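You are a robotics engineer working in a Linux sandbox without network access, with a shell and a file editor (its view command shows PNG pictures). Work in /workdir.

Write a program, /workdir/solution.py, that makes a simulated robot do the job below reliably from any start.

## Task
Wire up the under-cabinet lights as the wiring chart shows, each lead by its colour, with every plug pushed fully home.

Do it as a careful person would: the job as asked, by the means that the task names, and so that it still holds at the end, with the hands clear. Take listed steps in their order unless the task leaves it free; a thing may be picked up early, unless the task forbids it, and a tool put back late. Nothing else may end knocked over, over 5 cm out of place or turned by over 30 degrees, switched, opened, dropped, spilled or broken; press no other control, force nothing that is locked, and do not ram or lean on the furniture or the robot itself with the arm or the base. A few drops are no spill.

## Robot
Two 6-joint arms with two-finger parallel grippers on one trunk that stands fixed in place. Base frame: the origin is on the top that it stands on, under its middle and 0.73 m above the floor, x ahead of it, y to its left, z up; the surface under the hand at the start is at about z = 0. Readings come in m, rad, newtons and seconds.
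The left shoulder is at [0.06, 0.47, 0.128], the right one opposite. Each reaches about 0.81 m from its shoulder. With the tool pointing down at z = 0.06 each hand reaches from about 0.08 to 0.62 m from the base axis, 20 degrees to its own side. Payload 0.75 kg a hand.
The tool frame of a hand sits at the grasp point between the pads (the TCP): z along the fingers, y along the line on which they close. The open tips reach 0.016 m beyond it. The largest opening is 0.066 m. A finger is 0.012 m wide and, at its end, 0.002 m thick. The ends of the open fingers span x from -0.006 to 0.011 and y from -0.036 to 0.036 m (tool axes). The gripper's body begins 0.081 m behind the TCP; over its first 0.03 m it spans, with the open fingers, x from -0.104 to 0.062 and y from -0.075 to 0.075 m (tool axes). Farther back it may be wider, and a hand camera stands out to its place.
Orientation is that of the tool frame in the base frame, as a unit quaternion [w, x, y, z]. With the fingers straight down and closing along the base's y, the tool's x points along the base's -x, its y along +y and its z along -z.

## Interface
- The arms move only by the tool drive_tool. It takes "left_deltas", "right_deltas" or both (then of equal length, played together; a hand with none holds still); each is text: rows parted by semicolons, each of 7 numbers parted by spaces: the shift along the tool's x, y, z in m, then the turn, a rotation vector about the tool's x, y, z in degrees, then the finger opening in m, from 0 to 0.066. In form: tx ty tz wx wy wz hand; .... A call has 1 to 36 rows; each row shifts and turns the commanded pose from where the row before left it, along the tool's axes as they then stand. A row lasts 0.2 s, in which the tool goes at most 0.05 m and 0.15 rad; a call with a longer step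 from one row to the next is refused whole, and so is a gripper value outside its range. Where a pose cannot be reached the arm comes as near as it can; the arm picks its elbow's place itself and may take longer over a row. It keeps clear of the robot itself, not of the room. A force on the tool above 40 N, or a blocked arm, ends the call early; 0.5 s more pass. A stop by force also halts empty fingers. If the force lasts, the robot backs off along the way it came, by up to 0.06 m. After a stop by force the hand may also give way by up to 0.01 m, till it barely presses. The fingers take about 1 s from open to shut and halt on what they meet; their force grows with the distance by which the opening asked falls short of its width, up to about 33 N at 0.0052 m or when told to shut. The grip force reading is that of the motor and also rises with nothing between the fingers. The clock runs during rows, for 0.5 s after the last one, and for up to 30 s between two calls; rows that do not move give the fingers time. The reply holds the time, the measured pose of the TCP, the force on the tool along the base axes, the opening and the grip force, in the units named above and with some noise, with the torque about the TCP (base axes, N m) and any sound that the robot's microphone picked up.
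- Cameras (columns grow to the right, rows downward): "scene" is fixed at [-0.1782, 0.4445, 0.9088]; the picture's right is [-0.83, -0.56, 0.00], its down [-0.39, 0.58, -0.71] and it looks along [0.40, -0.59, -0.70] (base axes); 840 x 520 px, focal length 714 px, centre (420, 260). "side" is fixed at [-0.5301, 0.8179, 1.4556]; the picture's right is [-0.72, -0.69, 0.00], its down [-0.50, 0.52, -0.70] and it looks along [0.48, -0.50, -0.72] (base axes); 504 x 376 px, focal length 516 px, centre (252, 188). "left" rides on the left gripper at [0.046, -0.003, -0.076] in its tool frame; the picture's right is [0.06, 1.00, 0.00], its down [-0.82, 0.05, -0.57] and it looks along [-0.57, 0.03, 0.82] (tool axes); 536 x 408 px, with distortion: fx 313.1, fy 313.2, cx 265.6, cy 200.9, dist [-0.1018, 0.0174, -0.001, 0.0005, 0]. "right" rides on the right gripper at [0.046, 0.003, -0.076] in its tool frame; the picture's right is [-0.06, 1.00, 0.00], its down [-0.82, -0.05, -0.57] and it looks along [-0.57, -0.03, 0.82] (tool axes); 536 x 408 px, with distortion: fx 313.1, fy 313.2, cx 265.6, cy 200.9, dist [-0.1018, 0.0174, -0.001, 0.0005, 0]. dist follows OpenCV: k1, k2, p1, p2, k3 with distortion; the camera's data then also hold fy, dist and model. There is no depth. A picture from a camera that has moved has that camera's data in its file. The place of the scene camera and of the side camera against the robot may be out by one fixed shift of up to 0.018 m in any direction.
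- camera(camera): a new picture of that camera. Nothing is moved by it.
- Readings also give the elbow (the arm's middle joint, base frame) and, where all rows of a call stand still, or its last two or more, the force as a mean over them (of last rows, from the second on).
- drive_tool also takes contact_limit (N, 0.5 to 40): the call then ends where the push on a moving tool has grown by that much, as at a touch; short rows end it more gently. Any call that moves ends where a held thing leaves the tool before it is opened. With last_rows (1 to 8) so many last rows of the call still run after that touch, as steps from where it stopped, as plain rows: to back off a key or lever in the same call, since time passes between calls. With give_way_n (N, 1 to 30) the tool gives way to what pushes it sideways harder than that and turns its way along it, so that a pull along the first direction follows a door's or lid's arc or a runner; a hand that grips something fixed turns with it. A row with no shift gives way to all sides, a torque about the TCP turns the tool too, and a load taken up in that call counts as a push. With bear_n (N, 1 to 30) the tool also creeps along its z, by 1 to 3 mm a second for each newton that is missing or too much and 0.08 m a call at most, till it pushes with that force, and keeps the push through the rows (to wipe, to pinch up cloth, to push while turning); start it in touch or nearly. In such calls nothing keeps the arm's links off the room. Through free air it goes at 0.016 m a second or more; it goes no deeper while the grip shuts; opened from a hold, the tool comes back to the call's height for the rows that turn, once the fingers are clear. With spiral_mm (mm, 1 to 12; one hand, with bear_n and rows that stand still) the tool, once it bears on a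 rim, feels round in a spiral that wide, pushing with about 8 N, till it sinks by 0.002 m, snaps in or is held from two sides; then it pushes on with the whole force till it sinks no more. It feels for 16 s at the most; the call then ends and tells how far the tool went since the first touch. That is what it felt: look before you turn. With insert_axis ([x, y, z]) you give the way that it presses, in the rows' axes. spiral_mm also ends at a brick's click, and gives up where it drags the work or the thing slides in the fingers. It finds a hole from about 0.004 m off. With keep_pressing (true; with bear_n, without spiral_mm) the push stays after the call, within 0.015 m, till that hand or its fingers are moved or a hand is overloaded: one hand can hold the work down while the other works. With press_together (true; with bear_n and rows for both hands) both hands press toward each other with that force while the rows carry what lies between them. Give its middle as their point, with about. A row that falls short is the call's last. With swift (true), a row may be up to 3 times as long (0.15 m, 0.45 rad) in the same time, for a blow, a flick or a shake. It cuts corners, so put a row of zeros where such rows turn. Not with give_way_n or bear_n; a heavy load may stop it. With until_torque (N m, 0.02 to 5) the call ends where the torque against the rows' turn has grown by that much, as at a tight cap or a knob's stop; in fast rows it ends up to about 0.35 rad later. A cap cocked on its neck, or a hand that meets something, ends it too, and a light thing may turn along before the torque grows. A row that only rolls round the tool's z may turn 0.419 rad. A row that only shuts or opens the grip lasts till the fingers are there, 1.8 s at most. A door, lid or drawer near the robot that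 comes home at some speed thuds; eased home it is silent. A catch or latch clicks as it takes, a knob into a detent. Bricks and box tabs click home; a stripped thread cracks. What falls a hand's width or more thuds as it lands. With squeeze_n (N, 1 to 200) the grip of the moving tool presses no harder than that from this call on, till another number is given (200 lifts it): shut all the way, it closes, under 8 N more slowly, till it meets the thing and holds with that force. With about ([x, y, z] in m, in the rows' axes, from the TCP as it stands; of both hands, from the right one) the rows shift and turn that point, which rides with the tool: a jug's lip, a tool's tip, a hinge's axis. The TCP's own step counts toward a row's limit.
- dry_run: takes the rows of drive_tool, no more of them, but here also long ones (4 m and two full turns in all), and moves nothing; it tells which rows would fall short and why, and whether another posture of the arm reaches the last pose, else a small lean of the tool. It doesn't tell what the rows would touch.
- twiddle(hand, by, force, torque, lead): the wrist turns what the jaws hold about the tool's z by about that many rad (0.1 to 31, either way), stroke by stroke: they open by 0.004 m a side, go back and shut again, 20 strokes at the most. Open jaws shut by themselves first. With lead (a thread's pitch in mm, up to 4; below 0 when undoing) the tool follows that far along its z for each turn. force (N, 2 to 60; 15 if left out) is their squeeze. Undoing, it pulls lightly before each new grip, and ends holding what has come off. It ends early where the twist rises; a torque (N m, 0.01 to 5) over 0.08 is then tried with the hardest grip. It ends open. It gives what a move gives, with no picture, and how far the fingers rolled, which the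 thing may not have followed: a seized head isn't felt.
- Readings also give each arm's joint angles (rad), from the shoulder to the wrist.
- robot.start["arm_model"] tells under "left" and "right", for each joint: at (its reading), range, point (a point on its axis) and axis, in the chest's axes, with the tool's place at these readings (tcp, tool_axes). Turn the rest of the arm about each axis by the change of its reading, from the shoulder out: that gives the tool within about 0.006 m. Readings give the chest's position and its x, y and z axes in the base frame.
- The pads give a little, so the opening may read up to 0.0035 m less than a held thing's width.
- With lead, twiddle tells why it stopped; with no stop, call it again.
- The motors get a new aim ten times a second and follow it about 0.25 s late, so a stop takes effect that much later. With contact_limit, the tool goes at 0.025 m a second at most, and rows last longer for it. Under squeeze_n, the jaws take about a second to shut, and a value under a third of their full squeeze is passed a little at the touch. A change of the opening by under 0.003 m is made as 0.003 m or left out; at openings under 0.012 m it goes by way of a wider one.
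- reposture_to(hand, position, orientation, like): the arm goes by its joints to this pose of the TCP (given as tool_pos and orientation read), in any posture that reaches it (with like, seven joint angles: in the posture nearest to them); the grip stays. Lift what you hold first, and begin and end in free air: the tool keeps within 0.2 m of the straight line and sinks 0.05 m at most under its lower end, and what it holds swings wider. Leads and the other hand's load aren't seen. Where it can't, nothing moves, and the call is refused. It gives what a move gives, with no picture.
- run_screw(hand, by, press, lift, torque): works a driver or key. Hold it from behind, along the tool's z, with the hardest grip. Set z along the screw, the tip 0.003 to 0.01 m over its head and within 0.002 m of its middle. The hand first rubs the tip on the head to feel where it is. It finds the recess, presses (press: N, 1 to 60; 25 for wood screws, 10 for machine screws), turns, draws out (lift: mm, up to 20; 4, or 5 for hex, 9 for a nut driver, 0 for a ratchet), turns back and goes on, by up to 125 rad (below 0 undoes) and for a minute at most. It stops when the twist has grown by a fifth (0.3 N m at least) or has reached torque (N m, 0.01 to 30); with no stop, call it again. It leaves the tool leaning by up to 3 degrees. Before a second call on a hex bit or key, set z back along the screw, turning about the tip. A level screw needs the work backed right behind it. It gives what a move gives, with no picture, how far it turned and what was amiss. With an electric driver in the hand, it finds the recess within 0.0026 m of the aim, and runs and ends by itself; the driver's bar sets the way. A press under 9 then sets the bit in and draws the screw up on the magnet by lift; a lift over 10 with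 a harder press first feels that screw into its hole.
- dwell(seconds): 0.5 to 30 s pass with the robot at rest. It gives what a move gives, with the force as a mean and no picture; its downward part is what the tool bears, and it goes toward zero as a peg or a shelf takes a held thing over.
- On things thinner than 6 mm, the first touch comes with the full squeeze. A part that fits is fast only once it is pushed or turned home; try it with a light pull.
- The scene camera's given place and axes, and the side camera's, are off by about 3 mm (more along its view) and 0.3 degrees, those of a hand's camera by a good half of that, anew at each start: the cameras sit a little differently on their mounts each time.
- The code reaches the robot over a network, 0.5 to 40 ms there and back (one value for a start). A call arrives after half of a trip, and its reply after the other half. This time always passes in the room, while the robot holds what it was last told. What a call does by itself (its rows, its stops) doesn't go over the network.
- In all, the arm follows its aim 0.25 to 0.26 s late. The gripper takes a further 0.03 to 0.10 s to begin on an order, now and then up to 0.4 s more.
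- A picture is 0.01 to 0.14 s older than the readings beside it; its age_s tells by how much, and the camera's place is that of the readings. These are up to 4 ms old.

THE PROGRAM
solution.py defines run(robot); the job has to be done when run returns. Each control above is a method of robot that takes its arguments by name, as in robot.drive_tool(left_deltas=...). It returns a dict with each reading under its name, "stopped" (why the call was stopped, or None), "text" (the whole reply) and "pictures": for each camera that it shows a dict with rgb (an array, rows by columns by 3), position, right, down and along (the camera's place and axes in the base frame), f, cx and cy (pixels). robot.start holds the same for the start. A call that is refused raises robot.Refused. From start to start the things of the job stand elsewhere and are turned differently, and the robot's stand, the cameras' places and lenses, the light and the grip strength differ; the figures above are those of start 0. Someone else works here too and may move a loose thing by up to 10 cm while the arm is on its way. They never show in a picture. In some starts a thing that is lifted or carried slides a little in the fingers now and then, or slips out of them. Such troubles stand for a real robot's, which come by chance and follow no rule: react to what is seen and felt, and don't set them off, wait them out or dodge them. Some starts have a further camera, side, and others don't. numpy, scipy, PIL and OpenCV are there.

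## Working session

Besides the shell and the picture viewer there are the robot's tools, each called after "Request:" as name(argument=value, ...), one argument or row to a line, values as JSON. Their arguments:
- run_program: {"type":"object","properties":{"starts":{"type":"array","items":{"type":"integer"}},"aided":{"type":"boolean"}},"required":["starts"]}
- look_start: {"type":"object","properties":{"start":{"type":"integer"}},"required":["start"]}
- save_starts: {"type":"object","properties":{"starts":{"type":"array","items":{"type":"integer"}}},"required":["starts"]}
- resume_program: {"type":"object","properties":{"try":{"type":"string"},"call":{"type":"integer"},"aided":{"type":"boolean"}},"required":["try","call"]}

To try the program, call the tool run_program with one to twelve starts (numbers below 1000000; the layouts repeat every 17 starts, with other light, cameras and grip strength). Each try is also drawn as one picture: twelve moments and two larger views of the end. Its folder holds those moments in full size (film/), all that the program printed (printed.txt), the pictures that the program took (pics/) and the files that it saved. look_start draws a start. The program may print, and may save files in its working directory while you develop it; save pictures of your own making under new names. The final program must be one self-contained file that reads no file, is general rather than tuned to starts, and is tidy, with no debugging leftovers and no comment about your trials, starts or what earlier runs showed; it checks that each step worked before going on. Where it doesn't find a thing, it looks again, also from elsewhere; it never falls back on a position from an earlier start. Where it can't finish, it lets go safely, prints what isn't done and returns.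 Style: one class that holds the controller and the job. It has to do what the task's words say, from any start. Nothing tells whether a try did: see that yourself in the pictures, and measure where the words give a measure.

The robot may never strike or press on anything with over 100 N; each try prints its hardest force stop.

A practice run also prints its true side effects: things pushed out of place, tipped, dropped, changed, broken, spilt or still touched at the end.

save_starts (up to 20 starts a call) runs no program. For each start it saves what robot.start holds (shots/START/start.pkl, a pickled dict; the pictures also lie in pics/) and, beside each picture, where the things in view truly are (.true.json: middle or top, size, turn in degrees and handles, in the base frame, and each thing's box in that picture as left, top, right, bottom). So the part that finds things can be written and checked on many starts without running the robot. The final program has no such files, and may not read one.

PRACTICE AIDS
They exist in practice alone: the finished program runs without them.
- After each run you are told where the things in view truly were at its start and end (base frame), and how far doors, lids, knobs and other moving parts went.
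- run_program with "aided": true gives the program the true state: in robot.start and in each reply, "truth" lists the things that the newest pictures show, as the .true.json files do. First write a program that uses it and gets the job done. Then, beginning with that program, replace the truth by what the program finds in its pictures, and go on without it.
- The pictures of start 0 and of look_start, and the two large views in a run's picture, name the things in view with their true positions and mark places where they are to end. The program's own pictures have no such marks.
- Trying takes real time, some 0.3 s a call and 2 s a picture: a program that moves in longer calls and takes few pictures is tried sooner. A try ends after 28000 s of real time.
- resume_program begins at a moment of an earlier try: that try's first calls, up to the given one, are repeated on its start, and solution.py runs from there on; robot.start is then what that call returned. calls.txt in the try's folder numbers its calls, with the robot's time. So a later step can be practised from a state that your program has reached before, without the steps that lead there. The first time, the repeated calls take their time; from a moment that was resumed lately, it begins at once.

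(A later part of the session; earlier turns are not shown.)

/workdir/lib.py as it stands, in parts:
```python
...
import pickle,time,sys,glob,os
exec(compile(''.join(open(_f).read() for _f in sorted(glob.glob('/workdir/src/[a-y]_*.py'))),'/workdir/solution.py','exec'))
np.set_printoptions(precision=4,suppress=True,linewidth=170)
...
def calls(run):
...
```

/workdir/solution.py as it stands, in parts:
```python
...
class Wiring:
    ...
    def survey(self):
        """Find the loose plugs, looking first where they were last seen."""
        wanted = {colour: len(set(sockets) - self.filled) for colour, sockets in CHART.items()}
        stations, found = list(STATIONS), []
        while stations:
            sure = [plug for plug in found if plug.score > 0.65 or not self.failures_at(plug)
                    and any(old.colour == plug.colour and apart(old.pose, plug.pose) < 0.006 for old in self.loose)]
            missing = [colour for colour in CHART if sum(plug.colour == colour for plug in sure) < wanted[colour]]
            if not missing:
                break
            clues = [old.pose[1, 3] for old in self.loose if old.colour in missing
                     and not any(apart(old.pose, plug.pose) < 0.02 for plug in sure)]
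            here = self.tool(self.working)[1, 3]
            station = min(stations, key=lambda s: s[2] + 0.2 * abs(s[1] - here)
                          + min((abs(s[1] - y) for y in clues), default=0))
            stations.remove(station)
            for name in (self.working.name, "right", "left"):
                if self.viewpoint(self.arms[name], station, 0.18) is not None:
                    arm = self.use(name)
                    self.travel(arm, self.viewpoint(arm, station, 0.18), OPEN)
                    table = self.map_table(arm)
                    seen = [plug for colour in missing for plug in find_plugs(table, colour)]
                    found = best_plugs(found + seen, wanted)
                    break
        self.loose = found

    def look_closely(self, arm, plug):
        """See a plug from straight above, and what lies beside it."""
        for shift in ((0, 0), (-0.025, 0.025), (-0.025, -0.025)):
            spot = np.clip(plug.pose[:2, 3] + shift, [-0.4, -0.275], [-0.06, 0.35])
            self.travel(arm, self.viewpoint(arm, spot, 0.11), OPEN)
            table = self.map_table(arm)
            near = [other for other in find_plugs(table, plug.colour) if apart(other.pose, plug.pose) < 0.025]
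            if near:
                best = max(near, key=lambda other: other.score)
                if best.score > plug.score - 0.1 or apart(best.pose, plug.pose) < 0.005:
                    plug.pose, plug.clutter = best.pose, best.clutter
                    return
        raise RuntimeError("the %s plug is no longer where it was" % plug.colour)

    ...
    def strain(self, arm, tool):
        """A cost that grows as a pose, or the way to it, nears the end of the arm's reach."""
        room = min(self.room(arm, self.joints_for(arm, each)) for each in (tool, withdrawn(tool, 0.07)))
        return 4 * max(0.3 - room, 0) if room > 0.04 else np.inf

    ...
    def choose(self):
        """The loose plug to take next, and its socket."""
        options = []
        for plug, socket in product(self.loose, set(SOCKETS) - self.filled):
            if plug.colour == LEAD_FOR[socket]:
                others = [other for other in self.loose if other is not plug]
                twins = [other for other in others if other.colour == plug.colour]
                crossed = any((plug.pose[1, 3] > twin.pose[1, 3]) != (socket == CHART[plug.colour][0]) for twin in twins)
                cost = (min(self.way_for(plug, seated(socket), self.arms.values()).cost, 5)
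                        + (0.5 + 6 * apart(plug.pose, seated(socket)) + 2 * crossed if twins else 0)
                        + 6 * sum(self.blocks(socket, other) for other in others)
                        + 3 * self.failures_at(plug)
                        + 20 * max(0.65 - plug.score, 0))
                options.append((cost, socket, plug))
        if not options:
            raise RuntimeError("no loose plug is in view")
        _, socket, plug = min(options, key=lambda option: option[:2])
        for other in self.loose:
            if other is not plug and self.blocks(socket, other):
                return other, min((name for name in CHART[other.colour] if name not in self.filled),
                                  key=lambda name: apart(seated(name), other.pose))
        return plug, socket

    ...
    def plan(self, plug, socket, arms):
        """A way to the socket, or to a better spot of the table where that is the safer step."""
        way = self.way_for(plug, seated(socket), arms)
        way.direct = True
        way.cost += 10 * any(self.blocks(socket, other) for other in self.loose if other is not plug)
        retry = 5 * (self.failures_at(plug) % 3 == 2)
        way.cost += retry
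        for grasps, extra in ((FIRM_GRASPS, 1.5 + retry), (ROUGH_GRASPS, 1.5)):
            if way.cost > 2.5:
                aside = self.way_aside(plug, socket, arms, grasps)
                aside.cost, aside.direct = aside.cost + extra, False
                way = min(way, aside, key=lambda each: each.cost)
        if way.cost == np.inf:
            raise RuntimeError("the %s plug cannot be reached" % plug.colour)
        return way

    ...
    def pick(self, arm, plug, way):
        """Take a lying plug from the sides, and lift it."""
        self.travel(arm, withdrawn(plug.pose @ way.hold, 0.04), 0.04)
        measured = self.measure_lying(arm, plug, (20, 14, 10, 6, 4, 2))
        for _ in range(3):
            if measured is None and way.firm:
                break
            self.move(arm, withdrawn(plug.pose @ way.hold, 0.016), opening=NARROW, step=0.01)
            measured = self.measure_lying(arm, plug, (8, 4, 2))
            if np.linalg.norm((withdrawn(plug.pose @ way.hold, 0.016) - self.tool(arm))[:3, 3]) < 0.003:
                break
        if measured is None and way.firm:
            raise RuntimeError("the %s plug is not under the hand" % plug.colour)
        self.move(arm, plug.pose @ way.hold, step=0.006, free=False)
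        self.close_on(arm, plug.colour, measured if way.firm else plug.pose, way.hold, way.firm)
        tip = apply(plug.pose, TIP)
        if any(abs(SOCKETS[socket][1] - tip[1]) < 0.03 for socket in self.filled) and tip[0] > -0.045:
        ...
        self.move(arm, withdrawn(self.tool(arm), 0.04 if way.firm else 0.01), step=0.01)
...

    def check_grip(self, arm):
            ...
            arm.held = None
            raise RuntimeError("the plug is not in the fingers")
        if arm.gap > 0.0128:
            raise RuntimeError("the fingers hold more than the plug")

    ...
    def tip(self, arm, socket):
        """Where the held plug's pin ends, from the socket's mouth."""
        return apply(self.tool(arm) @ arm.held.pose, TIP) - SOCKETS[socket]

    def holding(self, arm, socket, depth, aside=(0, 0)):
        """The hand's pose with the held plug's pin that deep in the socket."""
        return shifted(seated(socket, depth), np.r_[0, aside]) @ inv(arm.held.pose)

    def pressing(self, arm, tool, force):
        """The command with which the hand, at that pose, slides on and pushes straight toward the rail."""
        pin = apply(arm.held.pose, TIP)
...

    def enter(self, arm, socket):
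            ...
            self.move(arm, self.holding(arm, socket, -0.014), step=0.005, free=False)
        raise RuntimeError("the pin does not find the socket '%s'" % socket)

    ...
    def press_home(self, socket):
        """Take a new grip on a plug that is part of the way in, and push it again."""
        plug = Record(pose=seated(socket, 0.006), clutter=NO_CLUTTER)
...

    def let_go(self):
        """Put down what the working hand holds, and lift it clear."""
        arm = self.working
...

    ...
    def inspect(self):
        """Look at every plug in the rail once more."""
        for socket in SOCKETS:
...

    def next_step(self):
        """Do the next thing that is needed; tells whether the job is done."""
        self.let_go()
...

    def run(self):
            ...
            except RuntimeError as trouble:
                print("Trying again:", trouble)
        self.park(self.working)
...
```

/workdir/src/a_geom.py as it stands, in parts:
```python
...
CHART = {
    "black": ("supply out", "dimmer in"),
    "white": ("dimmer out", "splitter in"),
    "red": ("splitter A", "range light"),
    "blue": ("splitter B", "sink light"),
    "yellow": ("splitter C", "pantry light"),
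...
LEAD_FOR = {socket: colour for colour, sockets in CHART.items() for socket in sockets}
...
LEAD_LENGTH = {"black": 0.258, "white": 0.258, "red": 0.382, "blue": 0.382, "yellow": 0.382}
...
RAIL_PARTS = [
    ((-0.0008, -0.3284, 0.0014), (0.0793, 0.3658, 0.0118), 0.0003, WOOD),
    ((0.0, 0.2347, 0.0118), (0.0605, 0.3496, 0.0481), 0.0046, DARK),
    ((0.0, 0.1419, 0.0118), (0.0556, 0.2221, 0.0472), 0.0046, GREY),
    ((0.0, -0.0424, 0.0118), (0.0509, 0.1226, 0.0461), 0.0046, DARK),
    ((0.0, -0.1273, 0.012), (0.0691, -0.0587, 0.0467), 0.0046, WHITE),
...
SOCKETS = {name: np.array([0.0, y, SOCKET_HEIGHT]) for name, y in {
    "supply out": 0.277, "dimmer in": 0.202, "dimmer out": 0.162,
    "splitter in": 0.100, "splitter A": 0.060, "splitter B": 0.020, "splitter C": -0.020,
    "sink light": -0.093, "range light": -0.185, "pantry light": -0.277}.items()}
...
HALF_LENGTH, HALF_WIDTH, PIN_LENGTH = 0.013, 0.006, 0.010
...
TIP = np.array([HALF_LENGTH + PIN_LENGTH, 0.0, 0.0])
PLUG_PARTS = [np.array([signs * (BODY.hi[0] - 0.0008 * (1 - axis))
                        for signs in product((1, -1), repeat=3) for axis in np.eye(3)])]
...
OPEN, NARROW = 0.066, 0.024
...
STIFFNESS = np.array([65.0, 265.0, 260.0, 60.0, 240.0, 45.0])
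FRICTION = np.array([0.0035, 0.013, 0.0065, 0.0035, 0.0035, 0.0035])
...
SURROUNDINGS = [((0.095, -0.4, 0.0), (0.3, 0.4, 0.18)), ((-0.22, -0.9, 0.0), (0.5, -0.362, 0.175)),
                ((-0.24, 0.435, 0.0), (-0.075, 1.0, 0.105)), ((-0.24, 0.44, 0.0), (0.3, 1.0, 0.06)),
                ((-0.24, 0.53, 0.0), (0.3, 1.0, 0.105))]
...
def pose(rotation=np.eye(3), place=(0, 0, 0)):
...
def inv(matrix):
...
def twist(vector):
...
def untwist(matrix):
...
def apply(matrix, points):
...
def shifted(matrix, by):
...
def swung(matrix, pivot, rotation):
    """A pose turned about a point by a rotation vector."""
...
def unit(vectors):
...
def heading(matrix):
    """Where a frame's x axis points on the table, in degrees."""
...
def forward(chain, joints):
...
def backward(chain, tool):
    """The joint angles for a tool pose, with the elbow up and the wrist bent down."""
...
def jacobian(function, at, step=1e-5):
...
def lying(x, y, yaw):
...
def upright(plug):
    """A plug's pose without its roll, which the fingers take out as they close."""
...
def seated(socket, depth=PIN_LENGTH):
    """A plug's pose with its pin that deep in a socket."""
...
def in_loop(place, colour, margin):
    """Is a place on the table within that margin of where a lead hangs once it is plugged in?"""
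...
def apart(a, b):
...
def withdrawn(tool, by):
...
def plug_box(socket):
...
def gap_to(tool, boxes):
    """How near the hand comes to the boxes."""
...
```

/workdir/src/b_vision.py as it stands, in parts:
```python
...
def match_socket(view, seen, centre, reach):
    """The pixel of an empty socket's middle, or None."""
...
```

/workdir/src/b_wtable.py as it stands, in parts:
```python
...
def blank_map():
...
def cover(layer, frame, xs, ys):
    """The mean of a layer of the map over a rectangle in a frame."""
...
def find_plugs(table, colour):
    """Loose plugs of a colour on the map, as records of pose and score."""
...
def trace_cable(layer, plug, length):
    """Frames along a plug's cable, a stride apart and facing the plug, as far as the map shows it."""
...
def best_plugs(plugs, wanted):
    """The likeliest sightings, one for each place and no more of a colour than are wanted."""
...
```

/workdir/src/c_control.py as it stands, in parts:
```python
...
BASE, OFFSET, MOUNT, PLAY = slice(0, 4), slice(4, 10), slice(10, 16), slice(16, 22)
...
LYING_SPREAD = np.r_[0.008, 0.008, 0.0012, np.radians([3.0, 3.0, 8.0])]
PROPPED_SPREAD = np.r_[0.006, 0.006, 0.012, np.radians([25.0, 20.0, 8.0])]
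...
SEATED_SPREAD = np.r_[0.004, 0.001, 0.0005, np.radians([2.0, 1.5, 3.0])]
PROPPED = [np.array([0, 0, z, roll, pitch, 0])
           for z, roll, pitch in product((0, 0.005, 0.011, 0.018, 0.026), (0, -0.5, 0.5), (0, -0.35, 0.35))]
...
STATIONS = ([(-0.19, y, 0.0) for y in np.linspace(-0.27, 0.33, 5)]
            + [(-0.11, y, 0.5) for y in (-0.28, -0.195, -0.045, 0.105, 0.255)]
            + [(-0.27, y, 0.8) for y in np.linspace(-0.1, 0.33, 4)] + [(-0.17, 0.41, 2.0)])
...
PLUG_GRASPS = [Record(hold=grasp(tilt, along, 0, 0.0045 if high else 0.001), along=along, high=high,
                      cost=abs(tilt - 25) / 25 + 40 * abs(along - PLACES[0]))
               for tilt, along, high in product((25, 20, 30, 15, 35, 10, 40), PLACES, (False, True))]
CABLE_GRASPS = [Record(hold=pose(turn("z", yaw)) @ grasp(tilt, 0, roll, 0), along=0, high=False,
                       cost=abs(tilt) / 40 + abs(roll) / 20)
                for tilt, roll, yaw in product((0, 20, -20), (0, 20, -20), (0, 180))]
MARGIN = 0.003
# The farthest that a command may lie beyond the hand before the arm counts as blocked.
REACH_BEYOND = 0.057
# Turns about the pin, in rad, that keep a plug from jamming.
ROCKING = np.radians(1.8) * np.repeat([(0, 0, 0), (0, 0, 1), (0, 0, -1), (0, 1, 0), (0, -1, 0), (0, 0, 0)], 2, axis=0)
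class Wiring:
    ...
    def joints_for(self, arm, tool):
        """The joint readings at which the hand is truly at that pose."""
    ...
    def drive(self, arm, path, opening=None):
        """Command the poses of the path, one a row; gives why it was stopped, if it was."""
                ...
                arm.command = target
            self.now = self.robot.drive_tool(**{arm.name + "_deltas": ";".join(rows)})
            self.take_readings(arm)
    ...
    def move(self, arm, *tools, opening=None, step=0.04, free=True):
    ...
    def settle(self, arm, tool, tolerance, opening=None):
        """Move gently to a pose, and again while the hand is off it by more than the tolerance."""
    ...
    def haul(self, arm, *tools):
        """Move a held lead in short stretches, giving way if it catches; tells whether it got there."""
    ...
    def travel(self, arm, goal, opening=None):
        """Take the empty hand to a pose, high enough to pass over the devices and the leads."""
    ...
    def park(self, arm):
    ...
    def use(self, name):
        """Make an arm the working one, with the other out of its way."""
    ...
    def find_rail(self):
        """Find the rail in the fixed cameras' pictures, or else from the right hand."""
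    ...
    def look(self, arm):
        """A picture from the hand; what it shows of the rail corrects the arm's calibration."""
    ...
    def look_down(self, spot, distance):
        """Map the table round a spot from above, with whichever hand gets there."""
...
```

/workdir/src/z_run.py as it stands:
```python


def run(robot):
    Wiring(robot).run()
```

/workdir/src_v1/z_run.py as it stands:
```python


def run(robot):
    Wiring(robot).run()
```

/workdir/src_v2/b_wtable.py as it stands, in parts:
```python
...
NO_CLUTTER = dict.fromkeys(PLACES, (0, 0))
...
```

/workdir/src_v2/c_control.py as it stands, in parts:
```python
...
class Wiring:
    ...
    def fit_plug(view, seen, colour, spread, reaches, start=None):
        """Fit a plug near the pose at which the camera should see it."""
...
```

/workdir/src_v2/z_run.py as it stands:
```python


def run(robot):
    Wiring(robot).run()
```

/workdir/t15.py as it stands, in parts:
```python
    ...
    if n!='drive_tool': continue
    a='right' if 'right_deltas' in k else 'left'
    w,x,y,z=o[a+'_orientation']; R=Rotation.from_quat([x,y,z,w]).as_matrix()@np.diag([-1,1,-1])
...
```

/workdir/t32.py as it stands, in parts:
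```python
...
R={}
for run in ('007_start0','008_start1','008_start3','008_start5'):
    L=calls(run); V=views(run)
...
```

```bash
cd /workdir && cat > src/d_job.py <<'E'

    def survey(self):
        """Find the loose plugs, looking first where they were last seen."""
        wanted = {colour: len(self.free_sockets(colour)) for colour in CHART}
        stations, found, self.table = list(STATIONS), [], blank_map()
        while stations:
            sure = [plug for plug in found if plug.score > 0.65 or not self.failures_at(plug)
                    and any(old.colour == plug.colour and apart(old.pose, plug.pose) < 0.006 for old in self.loose)]
            missing = [colour for colour in CHART if sum(plug.colour == colour for plug in sure) < wanted[colour]]
            if not missing:
                break
            clues = [old.pose[1, 3] for old in self.loose if old.colour in missing
                     and not any(apart(old.pose, plug.pose) < 0.02 for plug in sure)]
            here = self.tool(self.working)[1, 3]
            station = min(stations, key=lambda s: s[2] + 0.2 * abs(s[1] - here)
                          + min((abs(s[1] - y) for y in clues), default=0))
            stations.remove(station)
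            table = self.look_down(station, 0.18)
            found = best_plugs(found + [plug for colour in missing for plug in find_plugs(table, colour)], wanted)
        self.loose = found

    def look_closely(self, plug):
        """See a plug from straight above, and what lies beside it."""
        for shift in ((0, 0), (-0.025, 0.025), (-0.025, -0.025)):
            table = self.look_down(plug.pose[:2, 3] + shift, 0.11)
            near = [other for other in find_plugs(table, plug.colour) if apart(other.pose, plug.pose) < 0.025]
            if near:
                best = max(near, key=lambda other: other.score)
                if best.score > plug.score - 0.1 or apart(best.pose, plug.pose) < 0.005:
                    plug.pose, plug.clutter = best.pose, best.clutter
                    return
        raise RuntimeError("the %s plug is no longer where it was" % plug.colour)

    def follow_cable(self, plug, length):
        """Trace a plug's cable for that length, looking along it as far as is needed."""
        cable = []
        for _ in range(5):
            traced = trace_cable(self.table.leads[plug.colour], plug.pose, length)
            if cable and len(traced) <= len(cable):
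                break
            cable = traced or [plug.pose]
            self.look_down(cable[-1][:2, 3], 0.13)
        return traced

    # ------------------------------------------------------------ planning

    def free_sockets(self, colour):
        return [socket for socket in CHART[colour] if socket not in self.filled]

    def failures_at(self, plug):
        return sum(apart(plug.pose, failure) < 0.02 for failure in self.failures)

    def strain(self, arm, tool):
        """A cost that grows as a pose, or the way to it, nears the end of the arm's reach."""
        room = min(self.room(arm, self.joints_for(arm, each)) for each in (tool, withdrawn(tool, 0.07)))
        return 4 * max(0.3 - room, 0) if room > 0.04 else np.inf

    def obstacles(self, target):
        """The boxes that the hand keeps clear of on its way to a target."""
        base = self.base(self.working.state)
        feet = [apply(base, [*place[:2], 0]) for place in [np.zeros(2)] + [a.chain.shoulder for a in self.arms.values()]]
        return [*SURROUNDINGS, *(part[:2] for part in RAIL_PARTS),
                *(foot + [(-half, -half, 0), (half, half, top)]
                  for foot in feet for half, top in ((0.1, 0.02), (0.07, 0.3))),
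                *(plug_box(socket) for socket in self.filled if apart(seated(socket), target) > 0.001)]

    def way_for(self, thing, target, grasps, arm_costs):
        """The best arm and grasp to take a thing to a pose; its cost is infinite if there is none."""
        boxes, best = self.obstacles(target), Record(cost=np.inf, crowding=np.inf)
        hanging = any(abs(SOCKETS[socket][1] - thing.pose[1, 3]) < 0.035 for socket in self.filled)
        for name, option in product(arm_costs, grasps):
            arm, (beside, across) = self.arms[name], thing.clutter[option.along]
            over = option.high and not (hanging and thing.pose[0, 3] > -0.1)
            crowding = 12 * across + (3 if over else 12) * beside + 0.6 * option.high
            cost = option.cost + crowding + arm_costs[name] + 0.5 * (arm is not self.working)
            ends = upright(thing.pose) @ option.hold, target @ option.hold
            for end in ends:
                cost += self.strain(arm, end) if cost < best.cost else 0
            if cost < best.cost and all(gap_to(withdrawn(end, by), boxes) > MARGIN
                                        for end, by in product(ends, (0, 0.03, 0.06))):
                best = Record(cost=cost, crowding=crowding, arm=arm, hold=option.hold, start=ends[0], end=ends[1])
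        return best

    def way_to_socket(self, plug, socket, arms=("right", "left")):
        """An arm pushes the better, the less it has to reach sideways; one that has failed comes later."""
        aside = {name: SOCKETS[socket][1] - apply(self.base(self.arms[name].state), self.arms[name].chain.shoulder)[1]
                 for name in arms}
        return self.way_for(plug, seated(socket), PLUG_GRASPS, {
            name: 10 * max(abs(aside[name]) - 0.35, 0) + self.pushes[socket].count(name) for name in arms})

    def way_to_draw(self, plug, cable, ideal):
        """Where to take a plug's cable, and where to pull it, so that the plug comes to lie free."""
        anchors = [seated(socket) for socket in CHART[plug.colour] if socket in self.filled]
        others = np.maximum(self.table.taken - self.table.leads[plug.colour], 0)
        earlier = self.order()[:self.order().index(plug.colour)]
        twins = [other.pose for other in self.loose if other.colour == plug.colour and not anchors] or [plug.pose]
        middle, width = np.mean(twins, axis=0)[:3, 3], 0.025 if anchors else 0.05
        spots, grips, options = [], [], []
        for x, y in product(np.arange(-0.1, -0.25, -0.015), middle[1] + np.arange(-0.09, 0.1, 0.03)):
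            spot = lying(x, y, 0)
            if x < middle[0] - 0.02 and apart(spot, plug.pose) > 0.04:
                spots.append((4 * (middle[0] - x) + 8 * abs(y - middle[1])
                              + 15 * cover(others, spot, (-0.04, 0.03), (-width, width))
                              + sum(in_loop((x, y + side * (width - 0.025)), colour, 0.04)
                                    for side in (1, -1) for colour in earlier), spot))
        for index, frame in list(enumerate(cable))[2::2]:
            length = TIP[0] + STRIDE * (index + 1)
            clutter = (max(cover(self.table.taken, frame, (-0.009, 0.009), (side * 0.006, side * 0.018))
                           for side in (1, -1)), cover(others, frame, (-0.009, 0.009), (-0.006, 0.006)))
            grips.append((25 * abs(length - ideal) + 12 * sum(clutter), length, Record(pose=frame, clutter={0: clutter})))
        for (grip_cost, length, grip), (spot_cost, spot) in product(sorted(grips, key=lambda each: each[0])[:5], spots):
            place = spot[:3, 3] + (length - 0.008) * unit(unit(spot[:3, 3] - middle) - [1, 0, 0])
            target = pose(grip.pose[:3, :3], place)
            if all(apart(target, anchor) < 0.85 * (LEAD_LENGTH[plug.colour] - length) for anchor in anchors):
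                options.append((grip_cost + spot_cost, grip, target))
        for _, grip, target in sorted(options, key=lambda option: option[0])[:80]:
            way = self.way_for(grip, target, CABLE_GRASPS, dict.fromkeys(self.arms, 0))
            if way.cost - way.crowding < 2.5:
                return way
        raise RuntimeError("the %s lead cannot be pulled clear" % plug.colour)

    def order(self):
        """The leads in the order in which they are to be plugged in."""
        def rank(colour):
            plugs = [plug for plug in self.loose if plug.colour == colour]
            setbacks = sum(self.failures_at(plug) for plug in plugs) // 4 + (not plugs)
            return bool(self.free_sockets(colour)), setbacks, len(self.free_sockets(colour)), ORDER.index(colour)

        return sorted(CHART, key=rank)

    def choose(self):
        """The loose plug to take next, and its socket; a plug is not taken past its twin."""
        for colour in self.order():
            plugs = sorted((plug for plug in self.loose if plug.colour == colour), key=lambda plug: -plug.pose[1, 3])
            if len(plugs) == 2:
                options = [(apart(plug.pose, seated(socket)) + 0.1 * self.failures_at(plug)
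                            + 10 * max(0.05 - side * (SOCKETS[socket][1] - twin.pose[1, 3]), 0), plug, socket)
                           for plug, twin, socket, side in zip(plugs, plugs[::-1], CHART[colour], (1, -1))]
            else:
                options = [(apart(plug.pose, seated(socket)), plug, socket)
                           for plug, socket in product(plugs, self.free_sockets(colour))]
            if options:
                return min(options, key=lambda option: option[0])[1:]
        raise RuntimeError("no loose plug is in view")

    def in_the_way(self, colour):
        """A plug of a loose lead over which this lead would come to hang, if there is one."""
        plugs = [plug for plug in self.loose if plug.colour != colour and in_loop(plug.pose[:2, 3], colour, 0.025)
                 and len(self.free_sockets(plug.colour)) == 2 and not self.draws[plug.colour]]
        return min(plugs, key=lambda plug: (plug.pose[1, 3]), default=None)

    # ------------------------------------------------------------ handling a lead

    def draw_clear(self, plug):
        """Pull a plug to a free place by its cable, or a wholly loose lead by its middle."""
        self.draws[plug.colour] += 1
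        whole = len(self.free_sockets(plug.colour)) == 2
        ideal = LEAD_LENGTH[plug.colour] / 2 if whole else 0.06
        way = self.way_to_draw(plug, self.follow_cable(plug, ideal + 0.04), ideal)
        arm = self.use(way.arm.name)
        self.travel(arm, withdrawn(way.start, 0.04), 0.03)
        self.settle(arm, withdrawn(way.start, 0.012), 0.003)
        for height in np.arange(0.003, -0.01, -0.003):
            before = self.tool(arm)[2, 3]
            self.move(arm, shifted(way.start, [0, 0, height]), step=0.004, free=False)
            if height < 0.002 and before - self.tool(arm)[2, 3] < 0.001:
                break
        self.grip(arm, 0)
        self.haul(arm, *(shifted(end, [0, 0, 0.04 if whole else 0.015]) for end in (way.start, way.end)))
        self.move(arm, shifted(self.tool(arm), [0, 0, way.end[2, 3] + 0.008 - self.tool(arm)[2, 3]]), step=0.012)
        self.release(arm)

    def measure_lying(self, arm, plug, first):
        """Correct a loose plug's pose from a new picture; at first it may be far off, or propped up."""
        view = self.look(arm)
        seen = inv(view.pose) @ plug.pose
        result = fit_plug(view, seen, plug.colour, LYING_SPREAD, (20, 14, 10, 6, 4, 2) if first else (8, 4, 2))
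        if first:
            propped = fit_plug(view, seen, plug.colour, PROPPED_SPREAD, (12, 8, 5, 3, 2), PROPPED)
            if propped.share > 0.7 and propped.support - propped.surprise ** 2 > result.support - result.surprise ** 2 + 3:
                result = propped
        if result.share < 0.45 or result.support < 25:
            raise RuntimeError("the %s plug is not under the hand" % plug.colour)
        plug.pose = plug.pose @ twist(result.state)
        ray = plug.pose[:3, 3] - view.pose[:3, 3]
        plug.pose = shifted(plug.pose, ray / ray[2] * max(-0.001 - apply(plug.pose, PLUG_PARTS[0])[:, 2].min(), 0))

    def close_on(self, arm, plug, hold):
        """Shut the fingers on a plug, and note where it must then sit in them."""
        self.grip(arm, 0)
        miss = untwist(hold @ inv(self.tool(arm)) @ upright(plug.pose)) * [1, 0, 1, 0, 1, 0]
        arm.held = Record(colour=plug.colour, gripped=inv(hold) @ twist(miss), pose=inv(hold) @ twist(miss))
        self.check_grip(arm)

    def pick(self, arm, plug, socket, way):
        """Take a loose plug from the sides, and lift it."""
        self.travel(arm, withdrawn(way.start, 0.045), 0.04)
        self.measure_lying(arm, plug, True)
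        way = self.way_to_socket(plug, socket, [arm.name])
        if way.cost == np.inf:
            raise RuntimeError("the %s plug cannot be reached" % plug.colour)
        for _ in range(3):
            self.move(arm, withdrawn(upright(plug.pose) @ way.hold, 0.02), opening=NARROW, step=0.01)
            self.measure_lying(arm, plug, False)
            if np.linalg.norm((withdrawn(upright(plug.pose) @ way.hold, 0.02) - self.tool(arm))[:3, 3]) < 0.003:
                break
        self.settle(arm, upright(plug.pose) @ way.hold, 0.002)
        self.close_on(arm, plug, way.hold)
        tip = apply(plug.pose, TIP)
        if any(abs(SOCKETS[other][1] - tip[1]) < 0.03 for other in self.filled) and tip[0] > -0.045:
            self.move(arm, shifted(self.tool(arm), [-0.045 - tip[0], 0, 0.004]), step=0.01, free=False)
        self.move(arm, withdrawn(self.tool(arm), 0.035), step=0.01)
        self.look_at_held(arm)

    def check_grip(self, arm):
        if arm.gap < 0.008:
            arm.held = None
            raise RuntimeError("the plug is not in the fingers")
        if arm.gap > 0.0128:
            raise RuntimeError("the fingers hold more than the plug")

    def look_at_held(self, arm):
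        self.check_grip(arm)
        view = self.look(arm)
        if not 3 < np.degrees(np.arcsin(arm.held.pose[2, 0])) < 50:
            raise RuntimeError("the plug has turned in the fingers")
        return view

    def carry(self, arm, target):
        """Take the held plug over the leads, to above and before the target; tells whether it got there."""
        return self.haul(arm, *(pose(end[:3, :3], (min(end[0, 3], -0.055), end[1, 3], 0.055)) @ inv(arm.held.pose)
                                for end in (self.tool(arm) @ arm.held.pose, target)))

    def release(self, arm):
        self.grip(arm, NARROW)
        arm.held = None
        self.move(arm, withdrawn(self.tool(arm), 0.045), step=0.012)

    def tip(self, arm, socket):
        """Where the held plug's pin ends, from the socket's mouth."""
        return apply(self.tool(arm) @ arm.held.pose, TIP) - SOCKETS[socket]

    def holding(self, arm, socket, depth, aside):
        """The hand's pose with the held plug's pin that deep in the socket."""
        return shifted(seated(socket, depth), np.r_[0, aside]) @ inv(arm.held.pose)

    def pressing(self, arm, tool, force):
        """The command with which the hand, at that pose, slides on and pushes straight toward the rail."""
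        pin = apply(arm.held.pose, TIP)
        joints = self.joints_for(arm, tool)
        lag = arm.sag + FRICTION * np.sign(self.joints_for(arm, shifted(tool, (0.002, 0, 0))) - joints)
        lever = jacobian(lambda at: apply(self.base(arm.state) @ forward(arm.chain, at + arm.state[OFFSET]), pin),
                         joints)[0]
        strain = force * lever / STIFFNESS
        while True:
            command = forward(arm.chain, joints + lag + strain)
            if np.linalg.norm((command - arm.read)[:3, 3]) < REACH_BEYOND or np.abs(strain).max() < 0.001:
                return command
            strain[np.abs(strain).argmax()] *= 0.97

    def line_up(self, arm, socket, aside):
        """Bring the pin to just before the socket's mouth."""
        for depth, tolerance in ((-0.02, 0.01), (-0.009, 0.003), (-0.003, 0.0012)):
            for _ in range(6):
                self.move(arm, self.holding(arm, socket, depth, aside), step=-0.7 * depth + 0.002)
                self.look_at_held(arm)
                if np.linalg.norm(self.tip(arm, socket)[1:] - aside) < tolerance:
                    break

    def push(self, arm, socket, aside=(0, 0)):
        """Push harder and harder, rocking the plug, till it snaps home or shows that it has missed."""
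        trim = np.zeros(3)
        for force in range(4, 34, 3):
            tool = self.holding(arm, socket, min(self.tip(arm, socket)[0] + 0.001, PIN_LENGTH), aside)
            stopped = self.drive(arm, [self.pressing(arm, swung(tool, SOCKETS[socket], trim + rock), force)
                                       for rock in ROCKING])
            if "snap" in self.now["text"]:
                self.filled.add(socket)
                self.home.add(socket)
            if socket in self.home or stopped or arm.gap < 0.008:
                break
            self.look(arm)
            tip = self.tip(arm, socket)
            if socket not in self.filled and (np.linalg.norm(tip[1:]) > 0.0045 or tip[0] < 0.003 and force >= 7):
                break
            if force >= 7:
                self.filled.add(socket)
            trim = np.clip(trim - 0.6 * untwist(self.tool(arm) @ arm.held.pose)[3:], -0.06, 0.06)
        if not stopped:
            self.drive(arm, [self.pressing(arm, self.tool(arm), less) for less in np.linspace(force, -2, 8)[1:]])

    def plug_in(self, arm, socket):
        """Try the held plug in its socket, a little to the sides too, till its pin goes in."""
        for aside in 0.0012 * np.array([(0, 0), (0, 0), (0, 1), (0, -1), (1, 0), (-1, 0)]):
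            self.line_up(arm, socket, aside)
            self.move(arm, self.holding(arm, socket, 0.004, aside), step=0.002, free=False)
            self.look_at_held(arm)
            self.push(arm, socket, aside)
            if socket in self.filled:
                return
            self.check_grip(arm)
            self.move(arm, shifted(self.tool(arm), [-0.018, 0, 0]), step=0.005, free=False)
        raise RuntimeError("the pin does not find the socket '%s'" % socket)

    def check_socket(self, arm, socket):
        """Note what a new picture shows of a socket; gives the pose of the plug in it, if one is seen."""
        view = self.look(arm)
        seen = inv(view.pose)
        result = fit_plug(view, seen @ seated(socket), LEAD_FOR[socket], SEATED_SPREAD, (6, 4, 2),
                          [np.r_[short, np.zeros(5)] for short in (0, -0.003, -0.006)])
        if result.share > 0.75 and result.support > 40:
            if result.state[0] > -0.0007:
                self.home.add(socket)
            elif result.state[0] < -0.002:
                self.home.discard(socket)
            return seated(socket) @ twist(result.state)
        if match_socket(view, seen, SOCKETS[socket], 4) is not None:
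            self.filled.discard(socket)
            self.home.discard(socket)
        return None

    def leave(self, arm, socket):
        """Let go of a plug that has been pushed in, and see how it sits."""
        self.pushes[socket].append(arm.name)
        self.release(arm)
        self.check_socket(arm, socket)

    def press_home(self, socket):
        """Take a new grip on a plug that is part of the way in, and push it again."""
        plug = Record(colour=LEAD_FOR[socket], pose=seated(socket, 0.006), clutter=NO_CLUTTER)
        way = self.way_to_socket(plug, socket)
        arm = self.use(way.arm.name)
        self.travel(arm, withdrawn(way.start, 0.045), NARROW)
        for by in (0.02, 0.02, 0):
            measured = self.check_socket(arm, socket)
            if socket in self.home or socket not in self.filled:
                return
            plug.pose = plug.pose if measured is None else measured
            self.settle(arm, withdrawn(upright(plug.pose) @ way.hold, by), 0.002)
        self.close_on(arm, plug, way.hold)
        self.look(arm)
        self.push(arm, socket)
        self.leave(arm, socket)

    def let_go(self):
        """Put down what the working hand holds, and lift it clear."""
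        arm = self.working
        if arm.opening >= NARROW:
            return
        self.grip(arm, 0)
        if (arm.held and arm.gap > 0.008
                and not any(np.abs(self.tip(arm, socket) - [0.008, 0, 0]).max() < 0.005 for socket in self.filled)):
            plug = self.tool(arm) @ arm.held.pose
            if plug[0, 3] > -0.045:
                self.move(arm, shifted(self.tool(arm), [-0.05 - plug[0, 3], 0, 0]), step=0.006, free=False)
            spots = [lying(min(plug[0, 3], -0.085) - back, plug[1, 3] + side, heading(plug))
                     for back, side in product((0, 0.025, 0.05), (0, -0.025, 0.025))]
            self.carry(arm, min(spots, key=lambda spot: apart(spot, plug)
                                + cover(self.table.taken, spot, (-0.03, 0.025), (-0.02, 0.02))))
            plug = self.tool(arm) @ arm.held.pose
            spot = lying(*plug[:2, 3], heading(plug))
            self.failures.append(spot)
            for height in (0.015, 0.003):
                self.move(arm, shifted(spot, [0, 0, height]) @ inv(arm.held.pose), step=0.01, free=height > 0.01)
        self.release(arm)

    # ------------------------------------------------------------ the job

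    def wire_one(self):
        """Take one loose plug to its socket, or clear the way for that."""
        self.survey()
        plug, socket = self.choose()
        obstacle = self.in_the_way(plug.colour)
        if obstacle:
            return self.draw_clear(obstacle)
        place, failures = plug.pose, self.failures_at(plug)
        self.failures.append(place)
        self.look_closely(plug)
        way = self.way_to_socket(plug, socket)
        if way.cost == np.inf or (way.crowding > 2.2) != (failures % 2 == 1):
            return self.draw_clear(plug)
        arm = self.use(way.arm.name)
        self.pick(arm, plug, socket, way)
        if not self.carry(arm, seated(socket)):
            raise RuntimeError("the %s lead has caught on something" % plug.colour)
        self.plug_in(arm, socket)
        self.failures.pop()
        self.loose = [other for other in self.loose if other is not plug]
        self.leave(arm, socket)

    def inspect(self):
        """Look at every plug in the rail once more."""
        for socket in SOCKETS:
            plug = Record(pose=seated(socket), clutter=NO_CLUTTER)
            way = self.way_for(plug, plug.pose, PLUG_GRASPS, {name: 5 * (name != "right") for name in self.arms})
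            arm = self.use(way.arm.name)
            self.travel(arm, withdrawn(way.start, 0.06), OPEN)
            self.check_socket(arm, socket)

    def next_step(self):
        """Do the next thing that is needed; tells whether the job is done."""
        self.let_go()
        short = min(self.filled - self.home, key=lambda socket: (len(self.pushes[socket]), socket), default=None)
        if short and (len(self.pushes[short]) < 3 or len(self.filled) == len(SOCKETS)):
            self.press_home(short)
        elif len(self.filled) < len(SOCKETS):
            self.wire_one()
        else:
            self.inspect()
            return len(self.home) == len(SOCKETS)
        return False

    def run(self):
        self.find_rail()
        for _ in range(ROUNDS):
            try:
                if self.next_step():
                    break
            except RuntimeError as trouble:
                print("Trying again:", trouble)
        self.let_go()
        self.park(self.working)
E
python3 - <<'E'
s=open('/workdir/src/c_control.py').read()
s=s.replace('MARGIN = 0.003\n','MARGIN = 0.003\nORDER = ["red", "yellow", "blue", "black", "white"]\nROUNDS = 26\n')
open('/workdir/src/c_control.py','w').write(s)
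import sys; sys.path.insert(0,'/workdir')
from lib import *
L=calls('008_start1'); w=Wiring(Record(start=L[0][2])); a=w.arms['right']
for i,e in enumerate(L[:856]):
    if e[0]=='drive_tool' and 'right_deltas' in e[1]:
        for r in e[1]['right_deltas'].split(';'):
            v=np.array(r.split(),float); a.command=a.command@twist(np.r_[v[:3],np.radians(v[3:6])])
            if i==855: print(a.command[:3,3],backward(a.chain,a.command).round(2),np.linalg.norm(apply(a.command,a.chain.wrist_in_tool)-a.chain.shoulder).round(3))
print(a.chain.upper,a.chain.fore,L[855][2]['right_joint angles'])
E
```

```text
[ 0.2856 -0.4897  0.1902] [-0.06 -0.36  2.07 -0.03  1.54  0.03] 0.36
[ 0.3107 -0.4729  0.2008] [ 0.   -0.29  1.97 -0.02  1.56  0.1 ] 0.383
[ 0.3345 -0.453   0.21  ] [ 0.07 -0.21  1.87 -0.01  1.58  0.16] 0.406
[ 0.3565 -0.4301  0.2177] [ 0.13 -0.14  1.77  0.01  1.6   0.23] 0.428
[ 0.3762 -0.4044  0.2239] [ 0.19 -0.07  1.67  0.02  1.62  0.3 ] 0.448
[ 0.3934 -0.3762  0.2287] [ 0.26 -0.    1.57  0.03  1.63  0.36] 0.468
[ 0.4077 -0.3456  0.232 ] [0.32 0.07 1.48 0.04 1.65 0.43] 0.486
[ 0.4188 -0.3132  0.2339] [0.39 0.14 1.38 0.05 1.67 0.5 ] 0.503
[ 0.4264 -0.2791  0.2343] [0.45 0.21 1.28 0.06 1.69 0.56] 0.519
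[ 0.4303 -0.244   0.2334] [0.52 0.28 1.18 0.07 1.7  0.63] 0.534
[ 0.4303 -0.2081  0.2311] [0.58 0.35 1.08 0.08 1.72 0.69] 0.547
[ 0.4264 -0.1719  0.2276] [0.64 0.42 0.98 0.09 1.74 0.76] 0.559
[ 0.4185 -0.136   0.2227] [0.71 0.49 0.89 0.11 1.76 0.83] 0.57
[ 0.4066 -0.1008  0.2167] [0.77 0.56 0.79 0.12 1.78 0.89] 0.58
[ 0.3908 -0.0668  0.2096] [0.84 0.63 0.69 0.13 1.79 0.96] 0.588
[ 0.3712 -0.0344  0.2014] [0.9  0.7  0.59 0.14 1.81 1.03] 0.594
[ 0.3479 -0.0041  0.1923] [0.96 0.78 0.49 0.15 1.83 1.09] 0.599
[0.3213 0.0236 0.1822] [1.03 0.85 0.39 0.16 1.85 1.16] 0.603
[0.3213 0.0236 0.1822] [1.03 0.85 0.39 0.16 1.85 1.16] 0.603
0.3059274914093207 0.29996329775490865 [0.998, 0.923, 0.0, 0.243, 0.147, 1.948, 1.141]
```

```bash
cd /workdir && ls && wc -l src/* dev/* && cat build.py
```

```text
ba.pkl
ba2.pkl
build.py
cal1.py
cal2.py
cal3.py
dev
explib.py
g0.py
k1.py
k2.py
k3.py
kin.py
lag.pkl
lay.pkl
lg.sh
lib.py
m2.py
mont.py
ov.py
params.pkl
params2.pkl
pics
poses.pkl
pv.py
rail.py
rg.sh
runs
shots
solution.py
src
src_v1
src_v2
start0
t1.py
t10.py
t11.py
t12.py
t13.py
t14.py
t15.py
t16.py
t17.py
t18.py
t19.py
t2.py
t20.py
t21.py
t22.py
t23.py
t24.py
t25.py
t26.py
t27.py
t28.py
t29.py
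t3.py
t30.py
t31.py
t32.py
t33.py
t34.py
t35.py
t4.py
t5.py
t6.py
t7.py
t8.py
t9.py
v
views005.pkl
vis.py
vw.py
z.py
  250 src/a_geom.py
  328 src/b_vision.py
  165 src/b_wtable.py
  320 src/c_control.py
  422 src/d_job.py
    4 src/z_run.py
   60 dev/e1.py
   13 dev/e2.py
   57 dev/full.py
   20 dev/logger.py
 1639 total
import sys,glob
s=''.join(open(f).read() for f in sorted(glob.glob('src/[a-y]_*.py')))
if len(sys.argv)>1: s+=open('dev/logger.py').read()+open(sys.argv[1]).read()
else: s+=open('src/z_run.py').read()
open('solution.py','w').write(s); compile(s,'solution.py','exec')
```

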